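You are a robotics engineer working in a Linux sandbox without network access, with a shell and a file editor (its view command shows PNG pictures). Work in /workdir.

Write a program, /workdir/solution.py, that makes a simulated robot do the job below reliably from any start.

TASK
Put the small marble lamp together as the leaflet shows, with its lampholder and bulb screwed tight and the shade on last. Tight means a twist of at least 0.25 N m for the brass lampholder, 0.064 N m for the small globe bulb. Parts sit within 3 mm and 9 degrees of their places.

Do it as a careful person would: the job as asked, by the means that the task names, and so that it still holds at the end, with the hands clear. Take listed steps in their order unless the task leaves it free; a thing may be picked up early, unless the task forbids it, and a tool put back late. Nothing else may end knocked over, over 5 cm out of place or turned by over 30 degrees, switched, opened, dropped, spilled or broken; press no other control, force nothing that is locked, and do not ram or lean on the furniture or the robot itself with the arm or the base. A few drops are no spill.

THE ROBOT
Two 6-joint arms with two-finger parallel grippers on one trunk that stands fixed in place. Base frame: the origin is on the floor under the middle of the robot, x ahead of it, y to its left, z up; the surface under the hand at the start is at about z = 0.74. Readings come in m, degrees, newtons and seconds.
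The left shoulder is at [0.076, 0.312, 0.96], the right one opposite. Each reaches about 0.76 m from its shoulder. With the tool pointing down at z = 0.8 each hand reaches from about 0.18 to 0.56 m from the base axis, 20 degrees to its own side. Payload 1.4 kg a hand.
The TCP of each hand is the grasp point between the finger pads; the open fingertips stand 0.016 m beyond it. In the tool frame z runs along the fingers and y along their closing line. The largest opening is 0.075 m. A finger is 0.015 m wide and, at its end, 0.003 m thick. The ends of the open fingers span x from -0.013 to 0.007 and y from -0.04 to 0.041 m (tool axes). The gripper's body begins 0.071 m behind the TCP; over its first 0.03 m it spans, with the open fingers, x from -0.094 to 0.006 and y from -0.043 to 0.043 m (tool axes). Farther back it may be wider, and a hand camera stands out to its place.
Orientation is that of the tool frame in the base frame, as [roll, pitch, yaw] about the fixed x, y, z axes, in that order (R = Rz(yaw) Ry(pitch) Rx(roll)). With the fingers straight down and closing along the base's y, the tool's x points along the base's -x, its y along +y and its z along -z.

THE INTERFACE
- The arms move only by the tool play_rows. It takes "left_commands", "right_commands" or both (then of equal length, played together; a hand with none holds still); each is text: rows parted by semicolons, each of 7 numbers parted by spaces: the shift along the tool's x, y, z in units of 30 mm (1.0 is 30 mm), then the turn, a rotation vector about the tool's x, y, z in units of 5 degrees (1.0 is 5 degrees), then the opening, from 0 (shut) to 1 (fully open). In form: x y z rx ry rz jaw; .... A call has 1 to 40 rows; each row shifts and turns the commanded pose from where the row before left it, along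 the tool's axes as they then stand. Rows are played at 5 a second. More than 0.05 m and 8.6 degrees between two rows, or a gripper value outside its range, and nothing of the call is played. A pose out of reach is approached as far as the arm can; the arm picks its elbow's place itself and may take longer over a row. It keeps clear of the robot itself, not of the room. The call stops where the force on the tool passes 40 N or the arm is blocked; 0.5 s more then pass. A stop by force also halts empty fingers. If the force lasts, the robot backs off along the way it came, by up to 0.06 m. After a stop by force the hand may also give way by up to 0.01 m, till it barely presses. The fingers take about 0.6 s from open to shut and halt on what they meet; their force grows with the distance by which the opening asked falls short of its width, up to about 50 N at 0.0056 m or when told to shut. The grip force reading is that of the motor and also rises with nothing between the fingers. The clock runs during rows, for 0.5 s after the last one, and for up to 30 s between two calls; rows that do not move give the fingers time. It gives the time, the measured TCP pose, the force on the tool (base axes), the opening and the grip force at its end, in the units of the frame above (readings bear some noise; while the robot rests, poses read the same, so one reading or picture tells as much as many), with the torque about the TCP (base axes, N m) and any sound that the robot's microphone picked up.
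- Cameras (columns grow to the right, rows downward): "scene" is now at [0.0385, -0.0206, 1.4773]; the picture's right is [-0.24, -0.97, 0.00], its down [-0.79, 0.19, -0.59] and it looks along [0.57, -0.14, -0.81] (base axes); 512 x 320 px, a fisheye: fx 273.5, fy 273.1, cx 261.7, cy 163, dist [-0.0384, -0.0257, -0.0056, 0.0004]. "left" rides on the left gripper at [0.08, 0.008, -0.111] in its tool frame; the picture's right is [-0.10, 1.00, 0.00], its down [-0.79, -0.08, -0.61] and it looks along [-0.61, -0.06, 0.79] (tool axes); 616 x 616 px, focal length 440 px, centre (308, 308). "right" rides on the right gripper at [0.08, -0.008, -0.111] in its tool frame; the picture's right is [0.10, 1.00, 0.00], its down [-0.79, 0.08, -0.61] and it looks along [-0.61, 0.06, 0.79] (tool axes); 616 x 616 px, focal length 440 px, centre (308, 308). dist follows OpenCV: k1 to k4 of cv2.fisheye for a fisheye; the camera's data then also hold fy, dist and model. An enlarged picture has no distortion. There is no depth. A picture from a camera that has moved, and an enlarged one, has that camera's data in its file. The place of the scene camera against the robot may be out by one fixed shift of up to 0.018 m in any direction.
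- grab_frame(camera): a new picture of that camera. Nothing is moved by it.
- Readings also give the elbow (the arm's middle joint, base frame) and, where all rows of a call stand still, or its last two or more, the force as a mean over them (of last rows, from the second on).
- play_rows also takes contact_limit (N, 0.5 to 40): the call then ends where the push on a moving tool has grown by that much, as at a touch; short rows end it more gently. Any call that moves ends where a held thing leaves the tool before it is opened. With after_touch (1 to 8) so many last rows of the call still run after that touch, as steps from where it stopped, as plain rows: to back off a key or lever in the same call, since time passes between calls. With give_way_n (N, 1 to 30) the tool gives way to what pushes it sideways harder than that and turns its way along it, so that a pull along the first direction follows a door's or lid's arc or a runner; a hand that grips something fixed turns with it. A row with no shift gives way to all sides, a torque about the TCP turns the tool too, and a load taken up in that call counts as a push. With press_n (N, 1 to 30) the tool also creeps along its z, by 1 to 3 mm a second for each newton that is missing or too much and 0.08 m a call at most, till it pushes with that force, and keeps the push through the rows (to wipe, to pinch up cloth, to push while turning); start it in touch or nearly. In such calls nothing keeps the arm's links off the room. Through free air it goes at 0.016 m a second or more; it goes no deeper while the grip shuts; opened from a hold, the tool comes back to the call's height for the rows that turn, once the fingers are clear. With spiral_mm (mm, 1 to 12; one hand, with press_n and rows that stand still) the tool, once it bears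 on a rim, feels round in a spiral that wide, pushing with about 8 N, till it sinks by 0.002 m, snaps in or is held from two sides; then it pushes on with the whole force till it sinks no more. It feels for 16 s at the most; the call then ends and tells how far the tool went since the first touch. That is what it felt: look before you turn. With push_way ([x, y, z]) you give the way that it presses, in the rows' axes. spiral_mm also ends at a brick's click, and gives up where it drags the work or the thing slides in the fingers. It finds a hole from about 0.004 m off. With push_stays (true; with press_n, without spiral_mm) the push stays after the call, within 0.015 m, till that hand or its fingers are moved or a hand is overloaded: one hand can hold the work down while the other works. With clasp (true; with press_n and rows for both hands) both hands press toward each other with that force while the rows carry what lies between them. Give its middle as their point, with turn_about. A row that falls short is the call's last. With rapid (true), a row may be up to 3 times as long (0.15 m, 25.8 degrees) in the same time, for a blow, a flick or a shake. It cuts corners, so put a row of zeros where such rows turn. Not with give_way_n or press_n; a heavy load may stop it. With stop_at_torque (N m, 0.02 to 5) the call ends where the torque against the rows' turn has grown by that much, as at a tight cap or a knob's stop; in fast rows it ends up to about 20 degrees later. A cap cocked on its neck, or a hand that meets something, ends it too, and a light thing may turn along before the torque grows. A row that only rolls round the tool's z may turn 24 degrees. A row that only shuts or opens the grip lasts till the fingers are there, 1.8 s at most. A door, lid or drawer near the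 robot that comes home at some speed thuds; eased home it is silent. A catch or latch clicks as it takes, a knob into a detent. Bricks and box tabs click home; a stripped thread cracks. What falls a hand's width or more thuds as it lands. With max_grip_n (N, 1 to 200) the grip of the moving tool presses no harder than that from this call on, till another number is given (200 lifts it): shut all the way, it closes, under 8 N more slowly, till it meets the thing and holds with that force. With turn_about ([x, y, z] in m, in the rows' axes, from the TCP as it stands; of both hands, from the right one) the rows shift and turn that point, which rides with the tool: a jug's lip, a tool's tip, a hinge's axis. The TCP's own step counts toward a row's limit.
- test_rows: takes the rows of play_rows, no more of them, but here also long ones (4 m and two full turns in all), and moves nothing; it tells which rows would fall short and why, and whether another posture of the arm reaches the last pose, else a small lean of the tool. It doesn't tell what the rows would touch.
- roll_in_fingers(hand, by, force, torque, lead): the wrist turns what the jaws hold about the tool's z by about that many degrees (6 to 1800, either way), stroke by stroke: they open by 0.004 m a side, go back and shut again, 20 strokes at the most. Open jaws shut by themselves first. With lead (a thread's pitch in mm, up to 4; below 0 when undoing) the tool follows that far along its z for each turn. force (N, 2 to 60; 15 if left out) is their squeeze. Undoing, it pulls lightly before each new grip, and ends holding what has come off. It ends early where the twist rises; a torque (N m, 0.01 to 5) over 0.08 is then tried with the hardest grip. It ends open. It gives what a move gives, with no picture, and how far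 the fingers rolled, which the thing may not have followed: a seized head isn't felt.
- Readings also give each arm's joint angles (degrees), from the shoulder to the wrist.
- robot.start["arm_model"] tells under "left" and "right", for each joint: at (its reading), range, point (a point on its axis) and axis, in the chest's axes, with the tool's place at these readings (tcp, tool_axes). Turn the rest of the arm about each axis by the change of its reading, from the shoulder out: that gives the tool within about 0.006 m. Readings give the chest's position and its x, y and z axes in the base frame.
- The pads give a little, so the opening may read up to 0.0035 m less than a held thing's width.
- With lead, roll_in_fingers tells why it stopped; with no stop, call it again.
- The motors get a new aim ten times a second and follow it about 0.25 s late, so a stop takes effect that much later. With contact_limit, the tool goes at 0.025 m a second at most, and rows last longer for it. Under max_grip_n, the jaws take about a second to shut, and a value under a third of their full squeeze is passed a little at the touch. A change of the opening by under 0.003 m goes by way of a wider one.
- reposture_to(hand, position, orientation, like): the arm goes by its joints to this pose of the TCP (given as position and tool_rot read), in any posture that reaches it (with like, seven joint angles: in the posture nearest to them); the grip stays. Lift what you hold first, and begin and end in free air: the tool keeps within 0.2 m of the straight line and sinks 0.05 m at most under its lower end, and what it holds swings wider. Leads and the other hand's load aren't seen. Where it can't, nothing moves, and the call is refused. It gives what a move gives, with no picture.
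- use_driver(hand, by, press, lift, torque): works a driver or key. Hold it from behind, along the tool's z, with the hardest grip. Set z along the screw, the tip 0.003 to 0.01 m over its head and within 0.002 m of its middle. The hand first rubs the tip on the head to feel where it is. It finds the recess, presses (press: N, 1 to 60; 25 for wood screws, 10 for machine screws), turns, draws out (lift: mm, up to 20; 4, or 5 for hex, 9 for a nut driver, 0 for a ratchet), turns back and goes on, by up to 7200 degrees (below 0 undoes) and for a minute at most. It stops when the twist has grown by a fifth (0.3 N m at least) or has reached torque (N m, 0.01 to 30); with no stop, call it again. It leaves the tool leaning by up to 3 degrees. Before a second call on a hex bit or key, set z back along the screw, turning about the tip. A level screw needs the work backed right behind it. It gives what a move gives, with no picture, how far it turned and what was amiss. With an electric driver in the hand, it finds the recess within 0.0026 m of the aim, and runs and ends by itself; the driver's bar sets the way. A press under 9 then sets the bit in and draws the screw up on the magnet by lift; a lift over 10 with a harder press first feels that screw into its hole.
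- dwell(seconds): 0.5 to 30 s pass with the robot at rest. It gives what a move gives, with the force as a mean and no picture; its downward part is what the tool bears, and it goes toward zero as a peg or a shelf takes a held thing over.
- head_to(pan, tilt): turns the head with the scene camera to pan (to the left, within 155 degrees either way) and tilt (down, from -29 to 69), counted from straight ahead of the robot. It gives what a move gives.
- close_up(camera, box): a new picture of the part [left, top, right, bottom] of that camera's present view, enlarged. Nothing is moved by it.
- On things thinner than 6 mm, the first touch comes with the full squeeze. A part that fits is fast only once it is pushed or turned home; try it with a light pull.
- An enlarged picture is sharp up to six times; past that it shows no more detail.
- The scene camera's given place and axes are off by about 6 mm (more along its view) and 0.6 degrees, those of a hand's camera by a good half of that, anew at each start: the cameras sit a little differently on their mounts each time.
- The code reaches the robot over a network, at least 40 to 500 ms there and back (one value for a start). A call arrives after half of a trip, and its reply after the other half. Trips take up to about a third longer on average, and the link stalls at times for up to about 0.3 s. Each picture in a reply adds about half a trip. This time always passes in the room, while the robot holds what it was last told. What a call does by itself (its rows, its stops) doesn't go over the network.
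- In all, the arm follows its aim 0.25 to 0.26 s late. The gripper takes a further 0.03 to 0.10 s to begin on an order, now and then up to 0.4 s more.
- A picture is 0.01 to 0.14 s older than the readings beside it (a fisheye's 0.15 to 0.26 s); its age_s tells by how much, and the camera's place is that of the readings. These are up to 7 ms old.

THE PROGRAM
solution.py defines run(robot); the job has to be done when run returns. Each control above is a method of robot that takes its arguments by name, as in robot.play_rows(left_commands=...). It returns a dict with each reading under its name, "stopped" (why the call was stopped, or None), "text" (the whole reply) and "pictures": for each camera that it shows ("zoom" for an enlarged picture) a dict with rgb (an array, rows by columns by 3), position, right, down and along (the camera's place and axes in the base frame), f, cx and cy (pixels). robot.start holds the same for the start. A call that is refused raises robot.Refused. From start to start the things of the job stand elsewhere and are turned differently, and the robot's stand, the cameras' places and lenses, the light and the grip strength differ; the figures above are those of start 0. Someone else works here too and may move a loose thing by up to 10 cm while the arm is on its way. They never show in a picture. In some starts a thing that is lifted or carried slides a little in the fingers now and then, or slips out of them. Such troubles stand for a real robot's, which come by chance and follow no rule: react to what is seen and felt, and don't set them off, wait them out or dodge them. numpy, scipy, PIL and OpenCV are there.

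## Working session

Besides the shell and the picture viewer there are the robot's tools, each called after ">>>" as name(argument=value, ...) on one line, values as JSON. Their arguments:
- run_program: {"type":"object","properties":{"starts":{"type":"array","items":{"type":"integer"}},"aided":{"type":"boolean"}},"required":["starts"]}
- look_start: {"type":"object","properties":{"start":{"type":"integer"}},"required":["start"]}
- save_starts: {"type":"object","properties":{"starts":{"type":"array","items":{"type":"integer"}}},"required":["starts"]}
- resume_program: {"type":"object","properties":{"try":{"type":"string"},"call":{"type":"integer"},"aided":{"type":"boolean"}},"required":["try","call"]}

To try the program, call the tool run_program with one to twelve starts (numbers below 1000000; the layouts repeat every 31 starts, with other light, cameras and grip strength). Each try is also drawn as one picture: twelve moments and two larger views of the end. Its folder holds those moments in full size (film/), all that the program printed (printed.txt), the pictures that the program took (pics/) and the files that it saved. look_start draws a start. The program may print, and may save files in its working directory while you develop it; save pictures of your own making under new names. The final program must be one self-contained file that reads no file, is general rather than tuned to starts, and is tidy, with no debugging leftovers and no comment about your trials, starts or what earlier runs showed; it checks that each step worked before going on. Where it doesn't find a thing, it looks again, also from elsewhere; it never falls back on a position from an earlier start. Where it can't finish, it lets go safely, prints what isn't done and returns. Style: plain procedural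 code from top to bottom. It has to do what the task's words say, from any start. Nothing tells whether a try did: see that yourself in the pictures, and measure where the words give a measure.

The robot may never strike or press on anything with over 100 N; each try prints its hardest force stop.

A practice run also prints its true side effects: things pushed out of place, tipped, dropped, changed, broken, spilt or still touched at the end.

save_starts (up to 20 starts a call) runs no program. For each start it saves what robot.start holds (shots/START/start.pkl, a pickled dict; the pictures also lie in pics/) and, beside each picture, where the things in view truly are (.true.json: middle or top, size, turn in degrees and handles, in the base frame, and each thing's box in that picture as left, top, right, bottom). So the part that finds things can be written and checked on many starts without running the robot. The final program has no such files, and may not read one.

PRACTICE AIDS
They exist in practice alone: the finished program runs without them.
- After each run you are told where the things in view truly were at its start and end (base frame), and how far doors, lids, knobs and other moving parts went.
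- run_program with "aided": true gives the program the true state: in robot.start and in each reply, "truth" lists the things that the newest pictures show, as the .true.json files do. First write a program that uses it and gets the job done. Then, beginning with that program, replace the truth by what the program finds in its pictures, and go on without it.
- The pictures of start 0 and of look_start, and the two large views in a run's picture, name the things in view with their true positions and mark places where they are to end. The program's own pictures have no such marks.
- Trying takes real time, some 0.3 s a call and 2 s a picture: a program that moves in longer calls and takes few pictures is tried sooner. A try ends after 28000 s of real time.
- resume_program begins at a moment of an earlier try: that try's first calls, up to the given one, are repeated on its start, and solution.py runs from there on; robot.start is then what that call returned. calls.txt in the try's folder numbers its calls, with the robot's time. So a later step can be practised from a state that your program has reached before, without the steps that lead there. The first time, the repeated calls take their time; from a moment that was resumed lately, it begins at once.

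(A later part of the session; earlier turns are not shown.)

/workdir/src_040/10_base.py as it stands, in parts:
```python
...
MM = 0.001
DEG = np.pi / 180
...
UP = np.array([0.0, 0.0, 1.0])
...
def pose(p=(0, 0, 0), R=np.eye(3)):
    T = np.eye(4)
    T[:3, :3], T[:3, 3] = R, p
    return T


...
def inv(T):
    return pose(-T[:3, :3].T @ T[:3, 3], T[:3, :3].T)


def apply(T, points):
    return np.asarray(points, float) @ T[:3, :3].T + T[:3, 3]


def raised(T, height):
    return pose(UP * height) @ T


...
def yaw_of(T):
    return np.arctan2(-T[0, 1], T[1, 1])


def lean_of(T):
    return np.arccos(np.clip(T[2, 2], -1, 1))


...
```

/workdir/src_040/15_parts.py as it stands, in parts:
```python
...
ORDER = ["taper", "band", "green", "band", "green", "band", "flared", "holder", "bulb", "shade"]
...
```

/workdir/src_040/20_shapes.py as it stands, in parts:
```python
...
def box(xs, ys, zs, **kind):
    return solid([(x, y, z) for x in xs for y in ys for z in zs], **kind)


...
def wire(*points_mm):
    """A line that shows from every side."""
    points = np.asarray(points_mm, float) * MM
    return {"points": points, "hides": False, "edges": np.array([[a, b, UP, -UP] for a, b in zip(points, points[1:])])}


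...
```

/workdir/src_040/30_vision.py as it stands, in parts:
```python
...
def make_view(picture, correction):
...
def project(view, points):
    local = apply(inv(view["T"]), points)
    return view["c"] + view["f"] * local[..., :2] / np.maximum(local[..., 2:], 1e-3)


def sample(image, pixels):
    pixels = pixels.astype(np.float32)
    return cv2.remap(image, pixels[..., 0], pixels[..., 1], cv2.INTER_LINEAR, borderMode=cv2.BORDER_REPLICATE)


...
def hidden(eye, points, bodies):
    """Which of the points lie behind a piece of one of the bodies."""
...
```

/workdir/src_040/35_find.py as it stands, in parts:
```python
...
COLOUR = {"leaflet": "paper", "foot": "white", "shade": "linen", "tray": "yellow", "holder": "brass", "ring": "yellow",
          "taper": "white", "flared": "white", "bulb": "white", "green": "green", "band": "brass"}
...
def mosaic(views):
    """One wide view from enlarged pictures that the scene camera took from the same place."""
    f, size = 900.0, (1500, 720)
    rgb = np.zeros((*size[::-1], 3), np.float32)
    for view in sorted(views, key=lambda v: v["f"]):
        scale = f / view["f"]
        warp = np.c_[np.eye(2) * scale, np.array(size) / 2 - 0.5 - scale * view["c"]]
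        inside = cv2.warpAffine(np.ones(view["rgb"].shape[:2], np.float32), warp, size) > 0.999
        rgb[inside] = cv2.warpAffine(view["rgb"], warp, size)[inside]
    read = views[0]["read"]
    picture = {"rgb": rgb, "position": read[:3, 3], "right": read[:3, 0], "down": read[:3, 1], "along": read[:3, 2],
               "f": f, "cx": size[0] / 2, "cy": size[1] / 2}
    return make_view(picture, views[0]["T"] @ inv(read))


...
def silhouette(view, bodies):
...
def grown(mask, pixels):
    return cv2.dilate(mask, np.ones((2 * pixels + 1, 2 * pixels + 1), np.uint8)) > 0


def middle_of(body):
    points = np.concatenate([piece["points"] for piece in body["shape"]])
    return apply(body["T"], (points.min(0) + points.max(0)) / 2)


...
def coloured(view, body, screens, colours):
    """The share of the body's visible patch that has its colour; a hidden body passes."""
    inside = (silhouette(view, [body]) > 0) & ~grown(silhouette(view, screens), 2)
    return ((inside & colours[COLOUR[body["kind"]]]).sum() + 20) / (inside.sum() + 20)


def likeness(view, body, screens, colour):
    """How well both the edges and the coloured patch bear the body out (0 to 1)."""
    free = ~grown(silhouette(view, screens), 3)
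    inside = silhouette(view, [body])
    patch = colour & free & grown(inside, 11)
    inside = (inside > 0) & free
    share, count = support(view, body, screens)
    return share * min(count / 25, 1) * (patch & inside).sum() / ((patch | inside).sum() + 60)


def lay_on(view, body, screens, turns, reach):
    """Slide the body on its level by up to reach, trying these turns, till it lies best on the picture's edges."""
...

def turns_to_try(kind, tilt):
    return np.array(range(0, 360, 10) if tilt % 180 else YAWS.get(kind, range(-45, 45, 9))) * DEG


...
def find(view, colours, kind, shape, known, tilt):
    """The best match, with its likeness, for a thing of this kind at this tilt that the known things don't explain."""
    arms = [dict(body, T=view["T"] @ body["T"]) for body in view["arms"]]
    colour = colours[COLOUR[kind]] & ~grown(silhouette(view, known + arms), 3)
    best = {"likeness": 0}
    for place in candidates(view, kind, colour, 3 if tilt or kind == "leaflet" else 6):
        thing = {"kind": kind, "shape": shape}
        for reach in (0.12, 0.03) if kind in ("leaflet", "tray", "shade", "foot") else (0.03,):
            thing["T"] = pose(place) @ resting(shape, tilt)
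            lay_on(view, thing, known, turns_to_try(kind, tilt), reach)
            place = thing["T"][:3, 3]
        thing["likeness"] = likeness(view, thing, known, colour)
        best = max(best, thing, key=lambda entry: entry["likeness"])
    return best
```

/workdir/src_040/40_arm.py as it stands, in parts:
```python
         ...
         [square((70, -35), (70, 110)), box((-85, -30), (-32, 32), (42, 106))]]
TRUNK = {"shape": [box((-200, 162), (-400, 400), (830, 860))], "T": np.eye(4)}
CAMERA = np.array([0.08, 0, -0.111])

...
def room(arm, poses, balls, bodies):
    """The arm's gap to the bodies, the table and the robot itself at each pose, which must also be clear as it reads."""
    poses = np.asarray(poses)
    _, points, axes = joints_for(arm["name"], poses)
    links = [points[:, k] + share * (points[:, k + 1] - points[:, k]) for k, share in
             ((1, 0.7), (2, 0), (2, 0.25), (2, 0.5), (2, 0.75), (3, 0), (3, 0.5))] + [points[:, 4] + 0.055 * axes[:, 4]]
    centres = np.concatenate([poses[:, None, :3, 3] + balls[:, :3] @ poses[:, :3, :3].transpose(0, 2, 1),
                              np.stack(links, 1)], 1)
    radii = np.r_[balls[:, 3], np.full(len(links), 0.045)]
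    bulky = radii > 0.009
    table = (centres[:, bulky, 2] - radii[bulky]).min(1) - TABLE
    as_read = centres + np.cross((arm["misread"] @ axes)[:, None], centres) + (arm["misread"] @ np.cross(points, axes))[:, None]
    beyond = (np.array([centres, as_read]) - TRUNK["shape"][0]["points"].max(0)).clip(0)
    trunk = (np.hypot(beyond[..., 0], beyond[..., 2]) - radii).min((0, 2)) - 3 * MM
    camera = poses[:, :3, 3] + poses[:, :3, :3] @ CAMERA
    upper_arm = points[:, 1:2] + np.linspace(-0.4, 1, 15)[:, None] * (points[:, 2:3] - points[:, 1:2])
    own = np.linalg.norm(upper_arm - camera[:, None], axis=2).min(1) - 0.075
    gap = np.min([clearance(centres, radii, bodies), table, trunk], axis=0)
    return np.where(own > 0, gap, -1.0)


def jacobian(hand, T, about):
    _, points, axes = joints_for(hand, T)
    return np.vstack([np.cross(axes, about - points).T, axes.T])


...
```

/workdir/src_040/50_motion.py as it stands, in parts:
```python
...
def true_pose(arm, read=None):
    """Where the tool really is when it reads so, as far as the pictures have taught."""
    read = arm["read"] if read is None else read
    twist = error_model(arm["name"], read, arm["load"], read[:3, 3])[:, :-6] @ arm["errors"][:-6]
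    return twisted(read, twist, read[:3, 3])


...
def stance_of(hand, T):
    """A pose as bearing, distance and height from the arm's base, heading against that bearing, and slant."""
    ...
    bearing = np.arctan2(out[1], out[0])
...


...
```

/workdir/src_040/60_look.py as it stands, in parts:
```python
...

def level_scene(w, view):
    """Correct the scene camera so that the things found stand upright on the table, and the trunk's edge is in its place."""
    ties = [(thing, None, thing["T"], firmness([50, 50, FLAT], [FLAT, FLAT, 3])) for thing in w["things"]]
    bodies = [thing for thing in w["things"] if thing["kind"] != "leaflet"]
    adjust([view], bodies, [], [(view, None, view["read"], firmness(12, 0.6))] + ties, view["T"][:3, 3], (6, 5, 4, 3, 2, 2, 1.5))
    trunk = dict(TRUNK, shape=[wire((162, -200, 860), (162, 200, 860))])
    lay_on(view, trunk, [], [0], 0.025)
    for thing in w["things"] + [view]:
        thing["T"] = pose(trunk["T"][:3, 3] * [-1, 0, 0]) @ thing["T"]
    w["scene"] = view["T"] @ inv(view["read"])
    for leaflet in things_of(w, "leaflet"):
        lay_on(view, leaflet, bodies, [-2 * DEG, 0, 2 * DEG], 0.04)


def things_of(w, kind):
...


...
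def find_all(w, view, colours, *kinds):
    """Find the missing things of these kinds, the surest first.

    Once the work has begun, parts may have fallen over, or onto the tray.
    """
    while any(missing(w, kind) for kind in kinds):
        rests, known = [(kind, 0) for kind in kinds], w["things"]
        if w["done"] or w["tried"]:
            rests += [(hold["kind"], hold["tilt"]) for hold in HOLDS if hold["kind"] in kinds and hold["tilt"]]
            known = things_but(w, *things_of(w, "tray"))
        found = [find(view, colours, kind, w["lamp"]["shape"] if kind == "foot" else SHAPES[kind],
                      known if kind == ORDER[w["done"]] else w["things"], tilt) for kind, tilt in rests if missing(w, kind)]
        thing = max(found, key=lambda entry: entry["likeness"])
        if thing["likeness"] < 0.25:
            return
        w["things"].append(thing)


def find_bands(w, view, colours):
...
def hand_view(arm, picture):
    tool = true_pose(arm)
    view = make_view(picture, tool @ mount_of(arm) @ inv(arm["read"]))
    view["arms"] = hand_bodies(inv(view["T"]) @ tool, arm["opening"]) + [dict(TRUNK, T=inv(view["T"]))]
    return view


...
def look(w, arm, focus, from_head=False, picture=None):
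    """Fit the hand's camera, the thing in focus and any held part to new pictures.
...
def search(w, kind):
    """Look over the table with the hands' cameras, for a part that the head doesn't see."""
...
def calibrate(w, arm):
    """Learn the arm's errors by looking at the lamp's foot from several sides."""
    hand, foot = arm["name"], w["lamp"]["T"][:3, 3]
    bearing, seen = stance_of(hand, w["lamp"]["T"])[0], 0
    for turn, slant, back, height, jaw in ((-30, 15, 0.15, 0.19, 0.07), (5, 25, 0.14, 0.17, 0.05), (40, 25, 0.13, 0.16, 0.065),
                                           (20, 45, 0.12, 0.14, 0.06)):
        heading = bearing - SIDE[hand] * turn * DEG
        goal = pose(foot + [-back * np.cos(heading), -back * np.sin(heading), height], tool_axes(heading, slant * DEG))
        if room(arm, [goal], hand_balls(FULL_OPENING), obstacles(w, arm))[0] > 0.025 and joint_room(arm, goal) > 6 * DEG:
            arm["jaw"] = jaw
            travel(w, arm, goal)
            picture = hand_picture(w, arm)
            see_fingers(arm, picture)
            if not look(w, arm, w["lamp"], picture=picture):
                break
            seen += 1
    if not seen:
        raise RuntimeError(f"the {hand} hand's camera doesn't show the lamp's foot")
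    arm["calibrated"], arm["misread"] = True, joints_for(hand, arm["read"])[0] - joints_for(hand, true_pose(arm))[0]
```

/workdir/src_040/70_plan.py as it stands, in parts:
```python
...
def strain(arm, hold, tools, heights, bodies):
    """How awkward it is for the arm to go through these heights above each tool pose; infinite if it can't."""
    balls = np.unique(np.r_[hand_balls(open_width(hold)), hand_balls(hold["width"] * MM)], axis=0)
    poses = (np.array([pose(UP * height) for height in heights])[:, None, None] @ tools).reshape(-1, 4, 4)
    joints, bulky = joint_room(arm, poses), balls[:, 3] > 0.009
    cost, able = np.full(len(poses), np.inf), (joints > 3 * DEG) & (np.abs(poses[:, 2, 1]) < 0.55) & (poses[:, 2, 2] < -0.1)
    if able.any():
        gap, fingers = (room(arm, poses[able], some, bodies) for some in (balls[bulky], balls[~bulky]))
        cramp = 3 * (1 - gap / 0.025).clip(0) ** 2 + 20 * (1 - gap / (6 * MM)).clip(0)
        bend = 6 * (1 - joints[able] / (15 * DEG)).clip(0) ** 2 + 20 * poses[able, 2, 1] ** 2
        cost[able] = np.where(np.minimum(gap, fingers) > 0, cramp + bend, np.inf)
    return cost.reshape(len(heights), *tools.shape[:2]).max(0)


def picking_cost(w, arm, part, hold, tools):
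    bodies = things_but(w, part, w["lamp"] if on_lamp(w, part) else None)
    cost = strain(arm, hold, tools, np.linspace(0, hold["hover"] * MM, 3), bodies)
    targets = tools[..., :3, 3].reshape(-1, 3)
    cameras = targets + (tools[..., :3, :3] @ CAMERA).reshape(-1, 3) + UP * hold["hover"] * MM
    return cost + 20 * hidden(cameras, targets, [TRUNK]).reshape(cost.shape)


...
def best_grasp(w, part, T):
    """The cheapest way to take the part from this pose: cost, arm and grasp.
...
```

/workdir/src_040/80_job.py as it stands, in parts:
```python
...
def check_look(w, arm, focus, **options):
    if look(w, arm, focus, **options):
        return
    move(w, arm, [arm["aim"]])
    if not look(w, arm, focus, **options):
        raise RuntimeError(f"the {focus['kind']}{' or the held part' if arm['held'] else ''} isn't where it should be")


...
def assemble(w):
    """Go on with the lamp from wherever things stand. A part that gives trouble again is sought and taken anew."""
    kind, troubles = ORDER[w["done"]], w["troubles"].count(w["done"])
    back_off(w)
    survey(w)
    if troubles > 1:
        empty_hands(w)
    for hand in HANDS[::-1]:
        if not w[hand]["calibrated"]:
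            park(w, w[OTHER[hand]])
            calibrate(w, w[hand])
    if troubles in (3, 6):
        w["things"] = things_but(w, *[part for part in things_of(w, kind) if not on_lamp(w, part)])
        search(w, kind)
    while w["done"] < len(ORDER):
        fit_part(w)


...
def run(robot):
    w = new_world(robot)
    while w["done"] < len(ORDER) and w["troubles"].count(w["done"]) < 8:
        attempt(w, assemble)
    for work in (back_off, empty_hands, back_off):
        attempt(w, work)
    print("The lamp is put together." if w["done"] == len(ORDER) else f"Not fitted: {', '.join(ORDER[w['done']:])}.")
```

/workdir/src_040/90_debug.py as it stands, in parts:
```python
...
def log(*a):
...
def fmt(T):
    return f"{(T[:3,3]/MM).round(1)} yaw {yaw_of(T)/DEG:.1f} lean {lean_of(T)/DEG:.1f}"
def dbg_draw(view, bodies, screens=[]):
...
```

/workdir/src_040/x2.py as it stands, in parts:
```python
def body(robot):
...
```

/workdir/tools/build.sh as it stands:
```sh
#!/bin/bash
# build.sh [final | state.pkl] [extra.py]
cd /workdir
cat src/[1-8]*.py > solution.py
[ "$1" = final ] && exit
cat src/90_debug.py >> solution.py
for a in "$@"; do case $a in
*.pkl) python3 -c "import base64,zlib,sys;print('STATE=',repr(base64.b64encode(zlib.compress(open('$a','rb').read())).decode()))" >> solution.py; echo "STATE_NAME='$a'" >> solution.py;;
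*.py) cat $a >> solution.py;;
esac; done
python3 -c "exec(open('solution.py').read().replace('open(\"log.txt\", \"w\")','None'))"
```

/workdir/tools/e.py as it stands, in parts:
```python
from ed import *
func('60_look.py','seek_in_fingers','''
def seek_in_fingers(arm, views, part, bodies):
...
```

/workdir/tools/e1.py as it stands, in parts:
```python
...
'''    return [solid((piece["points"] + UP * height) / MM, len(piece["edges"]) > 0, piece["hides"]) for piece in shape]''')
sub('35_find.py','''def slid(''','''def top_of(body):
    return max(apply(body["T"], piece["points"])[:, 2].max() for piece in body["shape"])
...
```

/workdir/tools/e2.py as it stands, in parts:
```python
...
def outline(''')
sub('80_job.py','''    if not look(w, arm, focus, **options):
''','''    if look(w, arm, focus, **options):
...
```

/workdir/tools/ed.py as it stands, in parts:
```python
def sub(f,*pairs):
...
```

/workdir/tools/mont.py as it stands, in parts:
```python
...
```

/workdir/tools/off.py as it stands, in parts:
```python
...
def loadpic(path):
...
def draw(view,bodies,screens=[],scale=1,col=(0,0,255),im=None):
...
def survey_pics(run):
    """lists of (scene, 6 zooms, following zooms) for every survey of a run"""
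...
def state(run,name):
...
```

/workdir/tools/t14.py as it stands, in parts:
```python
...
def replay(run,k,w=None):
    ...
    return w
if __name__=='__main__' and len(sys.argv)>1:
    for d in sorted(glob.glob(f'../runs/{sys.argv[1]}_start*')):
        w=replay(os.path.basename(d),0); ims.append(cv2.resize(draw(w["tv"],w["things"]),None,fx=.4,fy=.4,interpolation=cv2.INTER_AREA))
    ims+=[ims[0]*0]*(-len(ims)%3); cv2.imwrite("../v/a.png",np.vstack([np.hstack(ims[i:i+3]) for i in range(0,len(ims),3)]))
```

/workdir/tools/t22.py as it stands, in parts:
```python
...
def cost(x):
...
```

```bash
cd /workdir/tools; cat > t45.py <<'E'
exec(open('off.py').read())
import re
for d in sorted(glob.glob('../runs/03[179]_start*')+glob.glob('../runs/040_start*')):
    run=os.path.basename(d)
    try: fs=survey_pics(run)[0]
    except Exception: continue
    w=state(run,'*_0')
    m=re.search(r'look \w+ foot True.*TRUE \[(.*?)\]',open(d+'/log.txt').read())
    off=(middle_of(w['lamp'])-eval(m[1]))*[1,0,0]
    view=mosaic([make_view(loadpic(f),pose(-off)@w['scene']) for f in fs[1:7]])
    xs=np.arange(0.120,0.205,0.002)
    pts=np.array([[(x,y,0.86) for y in np.linspace(-0.1,0.1,41)] for x in xs])
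    px=project(view,pts)
    tone=sample(view['tone'],px)
    step=np.median(np.linalg.norm(tone[2:]-tone[:-2],axis=2),axis=1)
    print(run[:3],run[-2:],f'{off[0]/MM:4.0f}',int(px[21,20,1]),''.join(f'{s:3.0f}' for s in step))
print(' '*14,''.join(f'{x/MM%100:3.0f}' for x in xs[1:-1]))
E
python3 t45.py
```

```text
031 t0    8 651   1  1  1  1  1  1  1  1  1  1  1  1  1  1  1  1  1  1  1  1 54 58  6  1  1  1  1  1  1  1  1  1  1  4 13 11 13 46 52 16  4
031 t1   -1 654   1  1  1  1  1  1  1  1  1  1  1  1  1  1  1  1  1  1  1  2 17 22  6  2  3  2  2  2  2  2  2  3  3  2  2  2  2  3  4  4  4
031 10   11 640   1  1  1  1  1  1  1  1  1  1  1  1  1  1  1  1  1  1  1  1 16 29 12  3  3  2  2  2  3  2  2  4  3  2  3  2  2  3  3  3  3
031 11   -3 642   1  1  1  1  1  1  1  1  1  1  1  1  1  1  1  1  1  1  1  3 23 25  5  2  2  3  2  1  2  2  2  2  4  3  3  3  3  2  3  3  4
031 12    5 639   1  1  1  1  1  1  1  1  1  1  1  1  1  1  1  1  1  1  1  3 22 25  5  2  2  2  1  2  2  2  3  4  3  2  3  3  2  3  3  3  3
031 14    0 661   0  0  1  1  1  1  1  1  1  1  1  1  1  1  1  1  1  1  1 11 22 11  2  2  2  2  1  2  2  3  3  2  3  3  2  2  3  3  2  1  2
031 t2   -6 660   0  0  1  1  1  1  1  1  1  1  1  1  1  1  1  1  1  1  1  5 22 17  3  2  2  3  4  2  2  2  3  3  2  3  3  1  5  5  2  2  1
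031 t3   -9 671   0  0  0  0  0  0  1  1  1  1  1  1  1  1  1  1  1  1  1  1 17 29 12  3  3  3  3  2  2  2  2  1  3  4  3  3  3  2  3  4  2
031 t5  -11 677   0  0  0  0  0  0  0  0  1  1  1  1  1  1  1  1  1  1  1  5 21 18  3  2  2  2  2  1  2  2  2  2  3  3  2  2  2  2  2  3  2
031 t6   -8 662   0  0  0  1  1  1  1  1  1  1  1  1  1  1  1  1  1  1  1 10 26 15  3  3  2  3  2  2  2  2  2  1  3  3  3  2  3  2  4  3  5
031 t7   -5 657   0  1  1  1  1  1  1  1  1  1  1  1  1  1  1  1  1  1  1 20 74 55  2  1  1  1  1  1  1  1  1  1  1  1  3 18 16 25 63 54  9
031 t8   -1 641   1  1  1  1  1  1  1  1  1  1  1  1  1  1  1  1  1  1  1  1 48 61 15  1  1  1  1  1  1  1  1  1  1  1  5 17 14 15 51 49  6
037 13   -3 646   1  1  1  1  1  1  1  1  1  1  1  1  1  1  1  1  1  1  1 10 60 51  2  1  1  1  2  1  1  1  1  1  1  2  7 17 12 21 54 39  4
037 15   12 638   1  1  1  1  1  1  1  1  1  1  1  1  1  1  1  1  1  1  1  2 14 16  8  3  3  4  4  3  4  4  3  3  3  2  2  4  3  2  2  1  1
037 t4    3 643   1  1  1  1  1  1  1  1  1  1  1  1  1  1  1  1  1  1  1 17 25  9  3  3  3  2  3  2  2  4  2  2  3  3  2  4  3  2  2  2  2
037 t9   -9 675   0  0  0  0  0  0  0  1  1  1  1  1  1  1  1  1  1  1  1 16 65 51  1  1  1  1  1  1  1  1  1  1  1  1  1  8 21 16 22 62 43
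039 33  -12 675   0  0  0  0  0  0  0  1  1  1  1  1  1  1  1  1  1  1  1 19 25  5  2  2  3  4  4  3  3  2  3  3  2  4  3  2  5  5  1  2  1
039 35   -5 664   0  0  0  1  1  1  1  1  1  1  1  1  1  1  1  1  1  1  1  4 22 19  3  2  3  2  2  2  2  1  3  2  2  3  2  2  4  3  2  2  2
039 38   15 632   1  1  1  1  1  1  1  1  1  1  1  1  1  1  1  1  1  1  1  2 60 67  9  1  1  1  1  2  2  1  1  1  2 14 19  9 28 60 39  4  3
039 41   10 634   1  1  1  1  1  1  1  1  1  1  1  1  1  1  1  1  1  1  1  1 17 23  6  2  3  1  2  2  3  2  2  3  3  2  2  2  2  3  2  2  3
039 45  -11 677   0  0  0  0  0  0  0  0  1  1  1  1  1  1  1  1  1  1  1 15 27 10  4  2  3  2  2  2  2  2  3  3  2  3  3  2  2  4  3  3  2
039 46  -10 668   0  0  0  0  0  1  1  1  1  1  1  1  1  1  1  1  1  1  1  2 18 20  4  2  3  3  4  4  4  2  4  4  2  3  3  2  2  4  3  2  2
040 63   -0 662   0  0  0  1  1  1  1  1  1  1  1  1  1  1  1  1  1  1  1  8 21 13  3  2  2  3  2  2  2  2  2  2  3  2  2  2  2  3  3  3  4
040 65   -2 641   1  1  1  1  1  1  1  1  1  1  1  1  1  1  1  1  1  1  1  2 20 28  7  2  3  2  2  2  2  1  3  4  2  3  3  2  2  4  2  4  3
040 66   -1 655   0  1  1  1  1  1  1  1  1  1  1  1  1  1  1  1  1  1  1  4 21 19  4  3  2  2  1  2  1  3  3  1  3  3  2  3  3  2  2  2  1
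040 67    0 639   1  1  1  1  1  1  1  1  1  1  1  1  1  1  1  1  1  1  1 17 26 11  2  3  2  2  2  2  2  1  4  4  3  2  3  2  2  3  2  5  3
040 68   -1 649   1  1  1  1  1  1  1  1  1  1  1  1  1  1  1  1  1  1  1  2 25 27  5  3  2  3  2  2  2  2  2  2  3  3  3  3  3  2  4  3  3
040 70   -1 661   0  0  0  1  1  1  1  1  1  1  1  1  1  1  1  1  1  1  1  3 62 66  7  1  1  2  1  1  1  1  1  1  1  1  3 16 16 16 53 54 12
040 71  -39 673   0  0  0  0  0  0  1  1  1  1  1  1  1  1  1  1  1  1  1  1 42 63 23  1  1  1  1  1  2  2  1  1  1  1  1  8 16 12 23 58 41
040 73   -2 629   1  1  1  1  1  1  1  1  1  1  1  1  1  1  1  1  1  1  1  1 17 24  7  2  3  2  2  2  2  2  3  4  2  2  3  2  2  3  2  3  3
040 74   -2 679   0  0  0  0  0  0  0  0  1  1  1  1  1  1  1  1  1  1  1  1 19 27  9  3  2  2  2  2  1  2  2  2  3  4  2  3  4  2  2  3  3
040 75   -1 649   1  1  1  1  1  1  1  1  1  1  1  1  1  1  1  1  1  1  1  2 61 67 10  1  1  1  1  1  1  1  1  1  1  1  9 12 10 31 65 42  4
040 76    1 657   0  0  1  1  1  1  1  1  1  1  1  1  1  1  1  1  1  1  4 22 19  4  2  2  2  2  2  2  2  3  3  2  2  3  2  2  4  3  2  2  1
040 77   -2 663   0  0  0  1  1  1  1  1  1  1  1  1  1  1  1  1  1  1  1  1 14 23 10  3  3  3  5  3  4  3  4  5  2  3  3  2  2  4  3  3  2
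                22 24 26 28 30 32 34 36 38 40 42 44 46 48 50 52 54 56 58 60 62 64 66 68 70 72 74 76 78 80 82 84 86 88 90 92 94 96 98  0  2
```

```bash
cd /workdir/tools; cat > e60.py <<'E'
from ed import *
sub('60_look.py','''    trunk = dict(TRUNK, shape=[wire((162, -200, 860), (162, 200, 860))])
    lay_on(view, trunk, [], [0], 0.025)
    for thing in w["things"] + [view]:
        thing["T"] = pose(trunk["T"][:3, 3] * [-1, 0, 0]) @ thing["T"]
''','''    back = pose([-trunk_offset(view), 0, 0])
    for thing in w["things"] + [view]:
        thing["T"] = back @ thing["T"]
''','''def level_scene(w, view):''','''def trunk_offset(view):
    """How far ahead of its place the trunk's edge shows. It is the first step in tone, coming from the robot."""
    offsets = np.arange(-32, 33) * MM
    lines = [[TRUNK_EDGE + [x, y, 0] for y in np.linspace(-0.1, 0.1, 41)] for x in offsets]
    tone = sample(view["tone"], project(view, lines))
    steps = np.median(np.linalg.norm(tone[4:] - tone[:-4], axis=2), axis=1)
    first = (steps > 8).argmax()
    return offsets[2 + first + steps[first:first + 5].argmax()] if steps.max() > 8 else 0.0


def level_scene(w, view):''',
'''        if thing["likeness"] < 0.25:
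            return
''','''        if thing["likeness"] < 0.25:
            return
        if thing["kind"] == ORDER[w["done"]]:
            lift_onto(view, thing, things_of(w, "tray") + things_of(w, "band"))
''',
'''    for turn, slant, back, height, jaw in ((-30, 15, 0.15, 0.19, 0.07), (5, 25, 0.14, 0.17, 0.05), (40, 25, 0.13, 0.16, 0.065),
                                           (20, 45, 0.12, 0.14, 0.06)):
''','''    stands = [(-30, 15, 0.15, 0.19, 0.07), (5, 25, 0.14, 0.17, 0.05), (40, 25, 0.13, 0.16, 0.065), (20, 45, 0.12, 0.14, 0.06)]
    for turn, slant, back, height, jaw in np.roll(stands, -len(w["troubles"]), axis=0):
''')
sub('40_arm.py','''TRUNK = {"shape": [box((-200, 162), (-400, 400), (830, 860))], "T": np.eye(4)}
''','''TRUNK_EDGE = np.array([0.162, 0, 0.86])
TRUNK = {"shape": [box((-362, 0), (-400, 400), (-30, 0))], "T": pose(TRUNK_EDGE)}
''','''TRUNK["shape"][0]["points"].max(0)''','TRUNK_EDGE',
'''def jacobian(hand''','''def behind_trunk(tools, targets):
    """Whether the trunk hides the near side of each target from the camera of a hand at these poses."""
    cameras = tools[..., :3, 3] + tools[..., :3, :3] @ CAMERA
    return hidden(cameras.reshape(-1, 3), targets.reshape(-1, 3) - [0.02, 0, 0], [TRUNK]).reshape(cameras.shape[:-1])


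def jacobian(hand''')
sub('60_look.py','[dict(TRUNK, T=inv(view["T"]))]','[dict(TRUNK, T=inv(view["T"]) @ TRUNK["T"])]')
sub('35_find.py','''    return make_view(picture, views[0]["T"] @ inv(read))''','''    return dict(make_view(picture, views[0]["T"] @ inv(read)), arms=views[0]["arms"])''',
'''def middle_of(body):''','''def in_the_open(view, screens):
    """The pixels that neither these bodies nor the robot cover."""
    return ~grown(silhouette(view, screens + [dict(body, T=view["T"] @ body["T"]) for body in view["arms"]]), 3)


def middle_of(body):''',
'''~grown(silhouette(view, screens), 2)''','in_the_open(view, screens)',
'''    free = ~grown(silhouette(view, screens), 3)
    inside = silhouette(view, [body])
''','''    free, inside = in_the_open(view, screens), silhouette(view, [body])
''','''    arms = [dict(body, T=view["T"] @ body["T"]) for body in view["arms"]]
    colour = colours[COLOUR[kind]] & ~grown(silhouette(view, known + arms), 3)
''','''    colour = colours[COLOUR[kind]] & in_the_open(view, known)
''',
'''def turns_to_try(''','''def lift_onto(view, body, supports):
    """Bring a body that was found inside the supports up its line of sight, till it lies on them."""
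    middle = middle_of(body)
    points = apply(body["T"], np.concatenate([piece["points"] for piece in body["shape"]]))
    points, sight = points + (middle - points) * [0.15, 0.15, 0], view["T"][:3, 3] - middle
    while hidden(points + UP, points, supports).any():
        points, body["T"] = points + sight / sight[2] * MM, pose(sight / sight[2] * MM) @ body["T"]


def turns_to_try(''')
sub('70_plan.py','''    targets = tools[..., :3, 3].reshape(-1, 3)
    cameras = targets + (tools[..., :3, :3] @ CAMERA).reshape(-1, 3) + UP * hold["hover"] * MM
    return cost + 20 * hidden(cameras, targets, [TRUNK]).reshape(cost.shape)
''','''    return cost + sum(10 * behind_trunk(raised(tools, height), tools[..., :3, 3]) for height in (0, hold["hover"] * MM))
''','''        cramp = 3 * (1 - gap / 0.025).clip(0) ** 2 + 20 * (1 - gap / (6 * MM)).clip(0)
''','''        cramp = 3 * (1 - gap / 0.025).clip(0) ** 2 + 20 * (1 - gap / (6 * MM)).clip(0) + 25 * (fingers < 0)
''','np.minimum(gap, fingers) > 0','np.minimum(gap, fingers + 2 * MM) > 0')
sub('80_job.py','''    if look(w, arm, focus, **options):
        return''','''    if look(w, arm, focus, **options) or behind_trunk(true_pose(arm), middle_of(focus)):
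        return''','troubles in (3, 6)','troubles in (3, 6, 9)','''count(w["done"]) < 8''','''count(w["done"]) < 12''')
E
python3 e60.py; cat > t46.py <<'E'
exec(open('t14.py').read().split("if __name__")[0])
def fmt(T): return f"{(T[:3,3]/MM).round(1)} yaw {yaw_of(T)/DEG:.1f} lean {lean_of(T)/DEG:.1f}"
U=[DEG,MM,MM,DEG,DEG]
def show(w,kind):
    for p in things_of(w,kind):
        c,arm,g=best_grasp(w,p,p['T']); print(kind,fmt(p['T']),round(c,1),arm['name'],(stance_of(arm['name'],p['T']@g)/U).round(),'yaw',yaw_of(p['T']@g)/DEG)
w=replay('040_start71',0); print(middle_of(w['lamp']))
w=state('040_start76','318_7'); show(w,'holder')
w=replay('040_start76',-1,dict(state('040_start76','508_7'),things=[t for t in state('040_start76','508_7')['things'] if t['kind']!='holder'])); show(w,'holder'); ims.append(draw(w['tv'],w['things'])[420:,700:1200])
w=state('040_start77','274_5'); w['things']=[t for t in w['things'] if t['kind']!='band']; w=replay('040_start77',1,w); show(w,'band'); ims.append(draw(w['tv'],w['things'])[200:500,300:800])
cv2.imwrite('../v/a.png',cv2.resize(np.hstack(ims),None,fx=1.5,fy=1.5))
E
python3 t46.py
```

```text
040_start71 5s 14 lea0.70 foo0.70 sha0.59 tra0.50 hol0.91 rin0.68 tap0.83 fla0.69 bul0.67 gre0.73 gre0.66
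[ 0.4532 -0.0121  0.835 ]
holder [ 211.7 -199.   740. ] yaw 0.1 lean 0.0 16.1 left [-73. 521. 785. 118.  -5.] yaw 45.06563113540241
040_start76 4s 7 lea0.77 foo0.45 sha0.55 tra0.38 rin0.69 bul0.65 hol0.68
holder [ 203.5 -180.4  753. ] yaw 117.0 lean 56.7 inf left [ -74.  463.  771. -169.  -97.] yaw 117.02921484982754
040_start77 2s 9 lea0.80 foo0.79 sha0.55 tra0.47 hol0.84 rin0.61 bul0.82 fla0.62
band [430.5 206.3 745. ] yaw -9.0 lean 0.0 0.0 left [-13. 382. 762. -86.  40.] yaw -99.0481475188057
```

View /workdir/v/a.png

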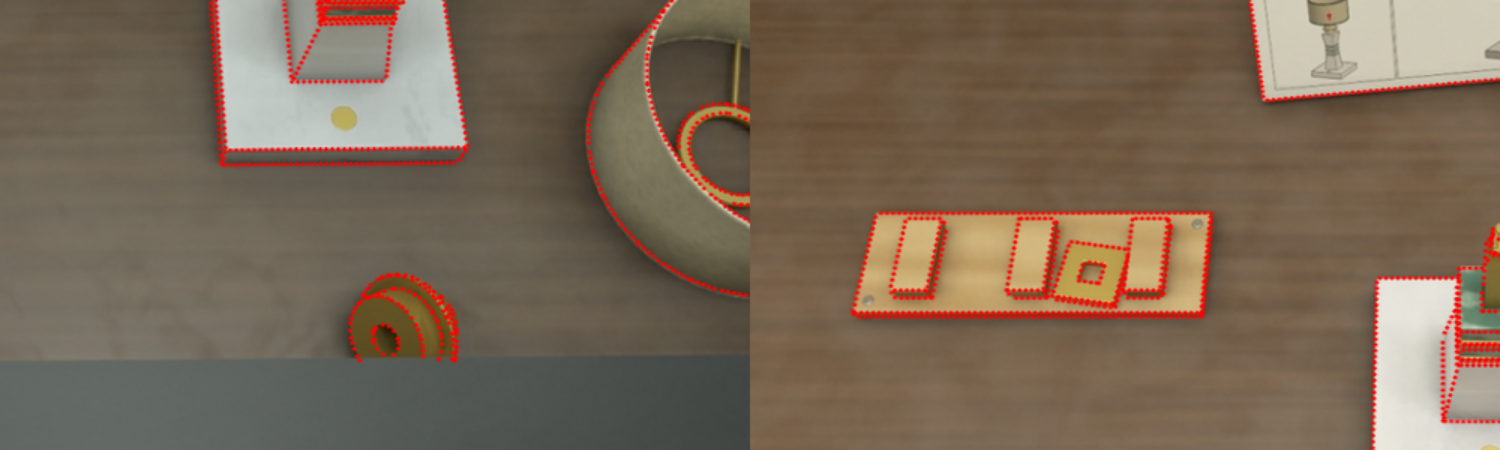

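```bash
cd /workdir; tools/build.sh; cp -r src src_041
```

```text
(no output)
```

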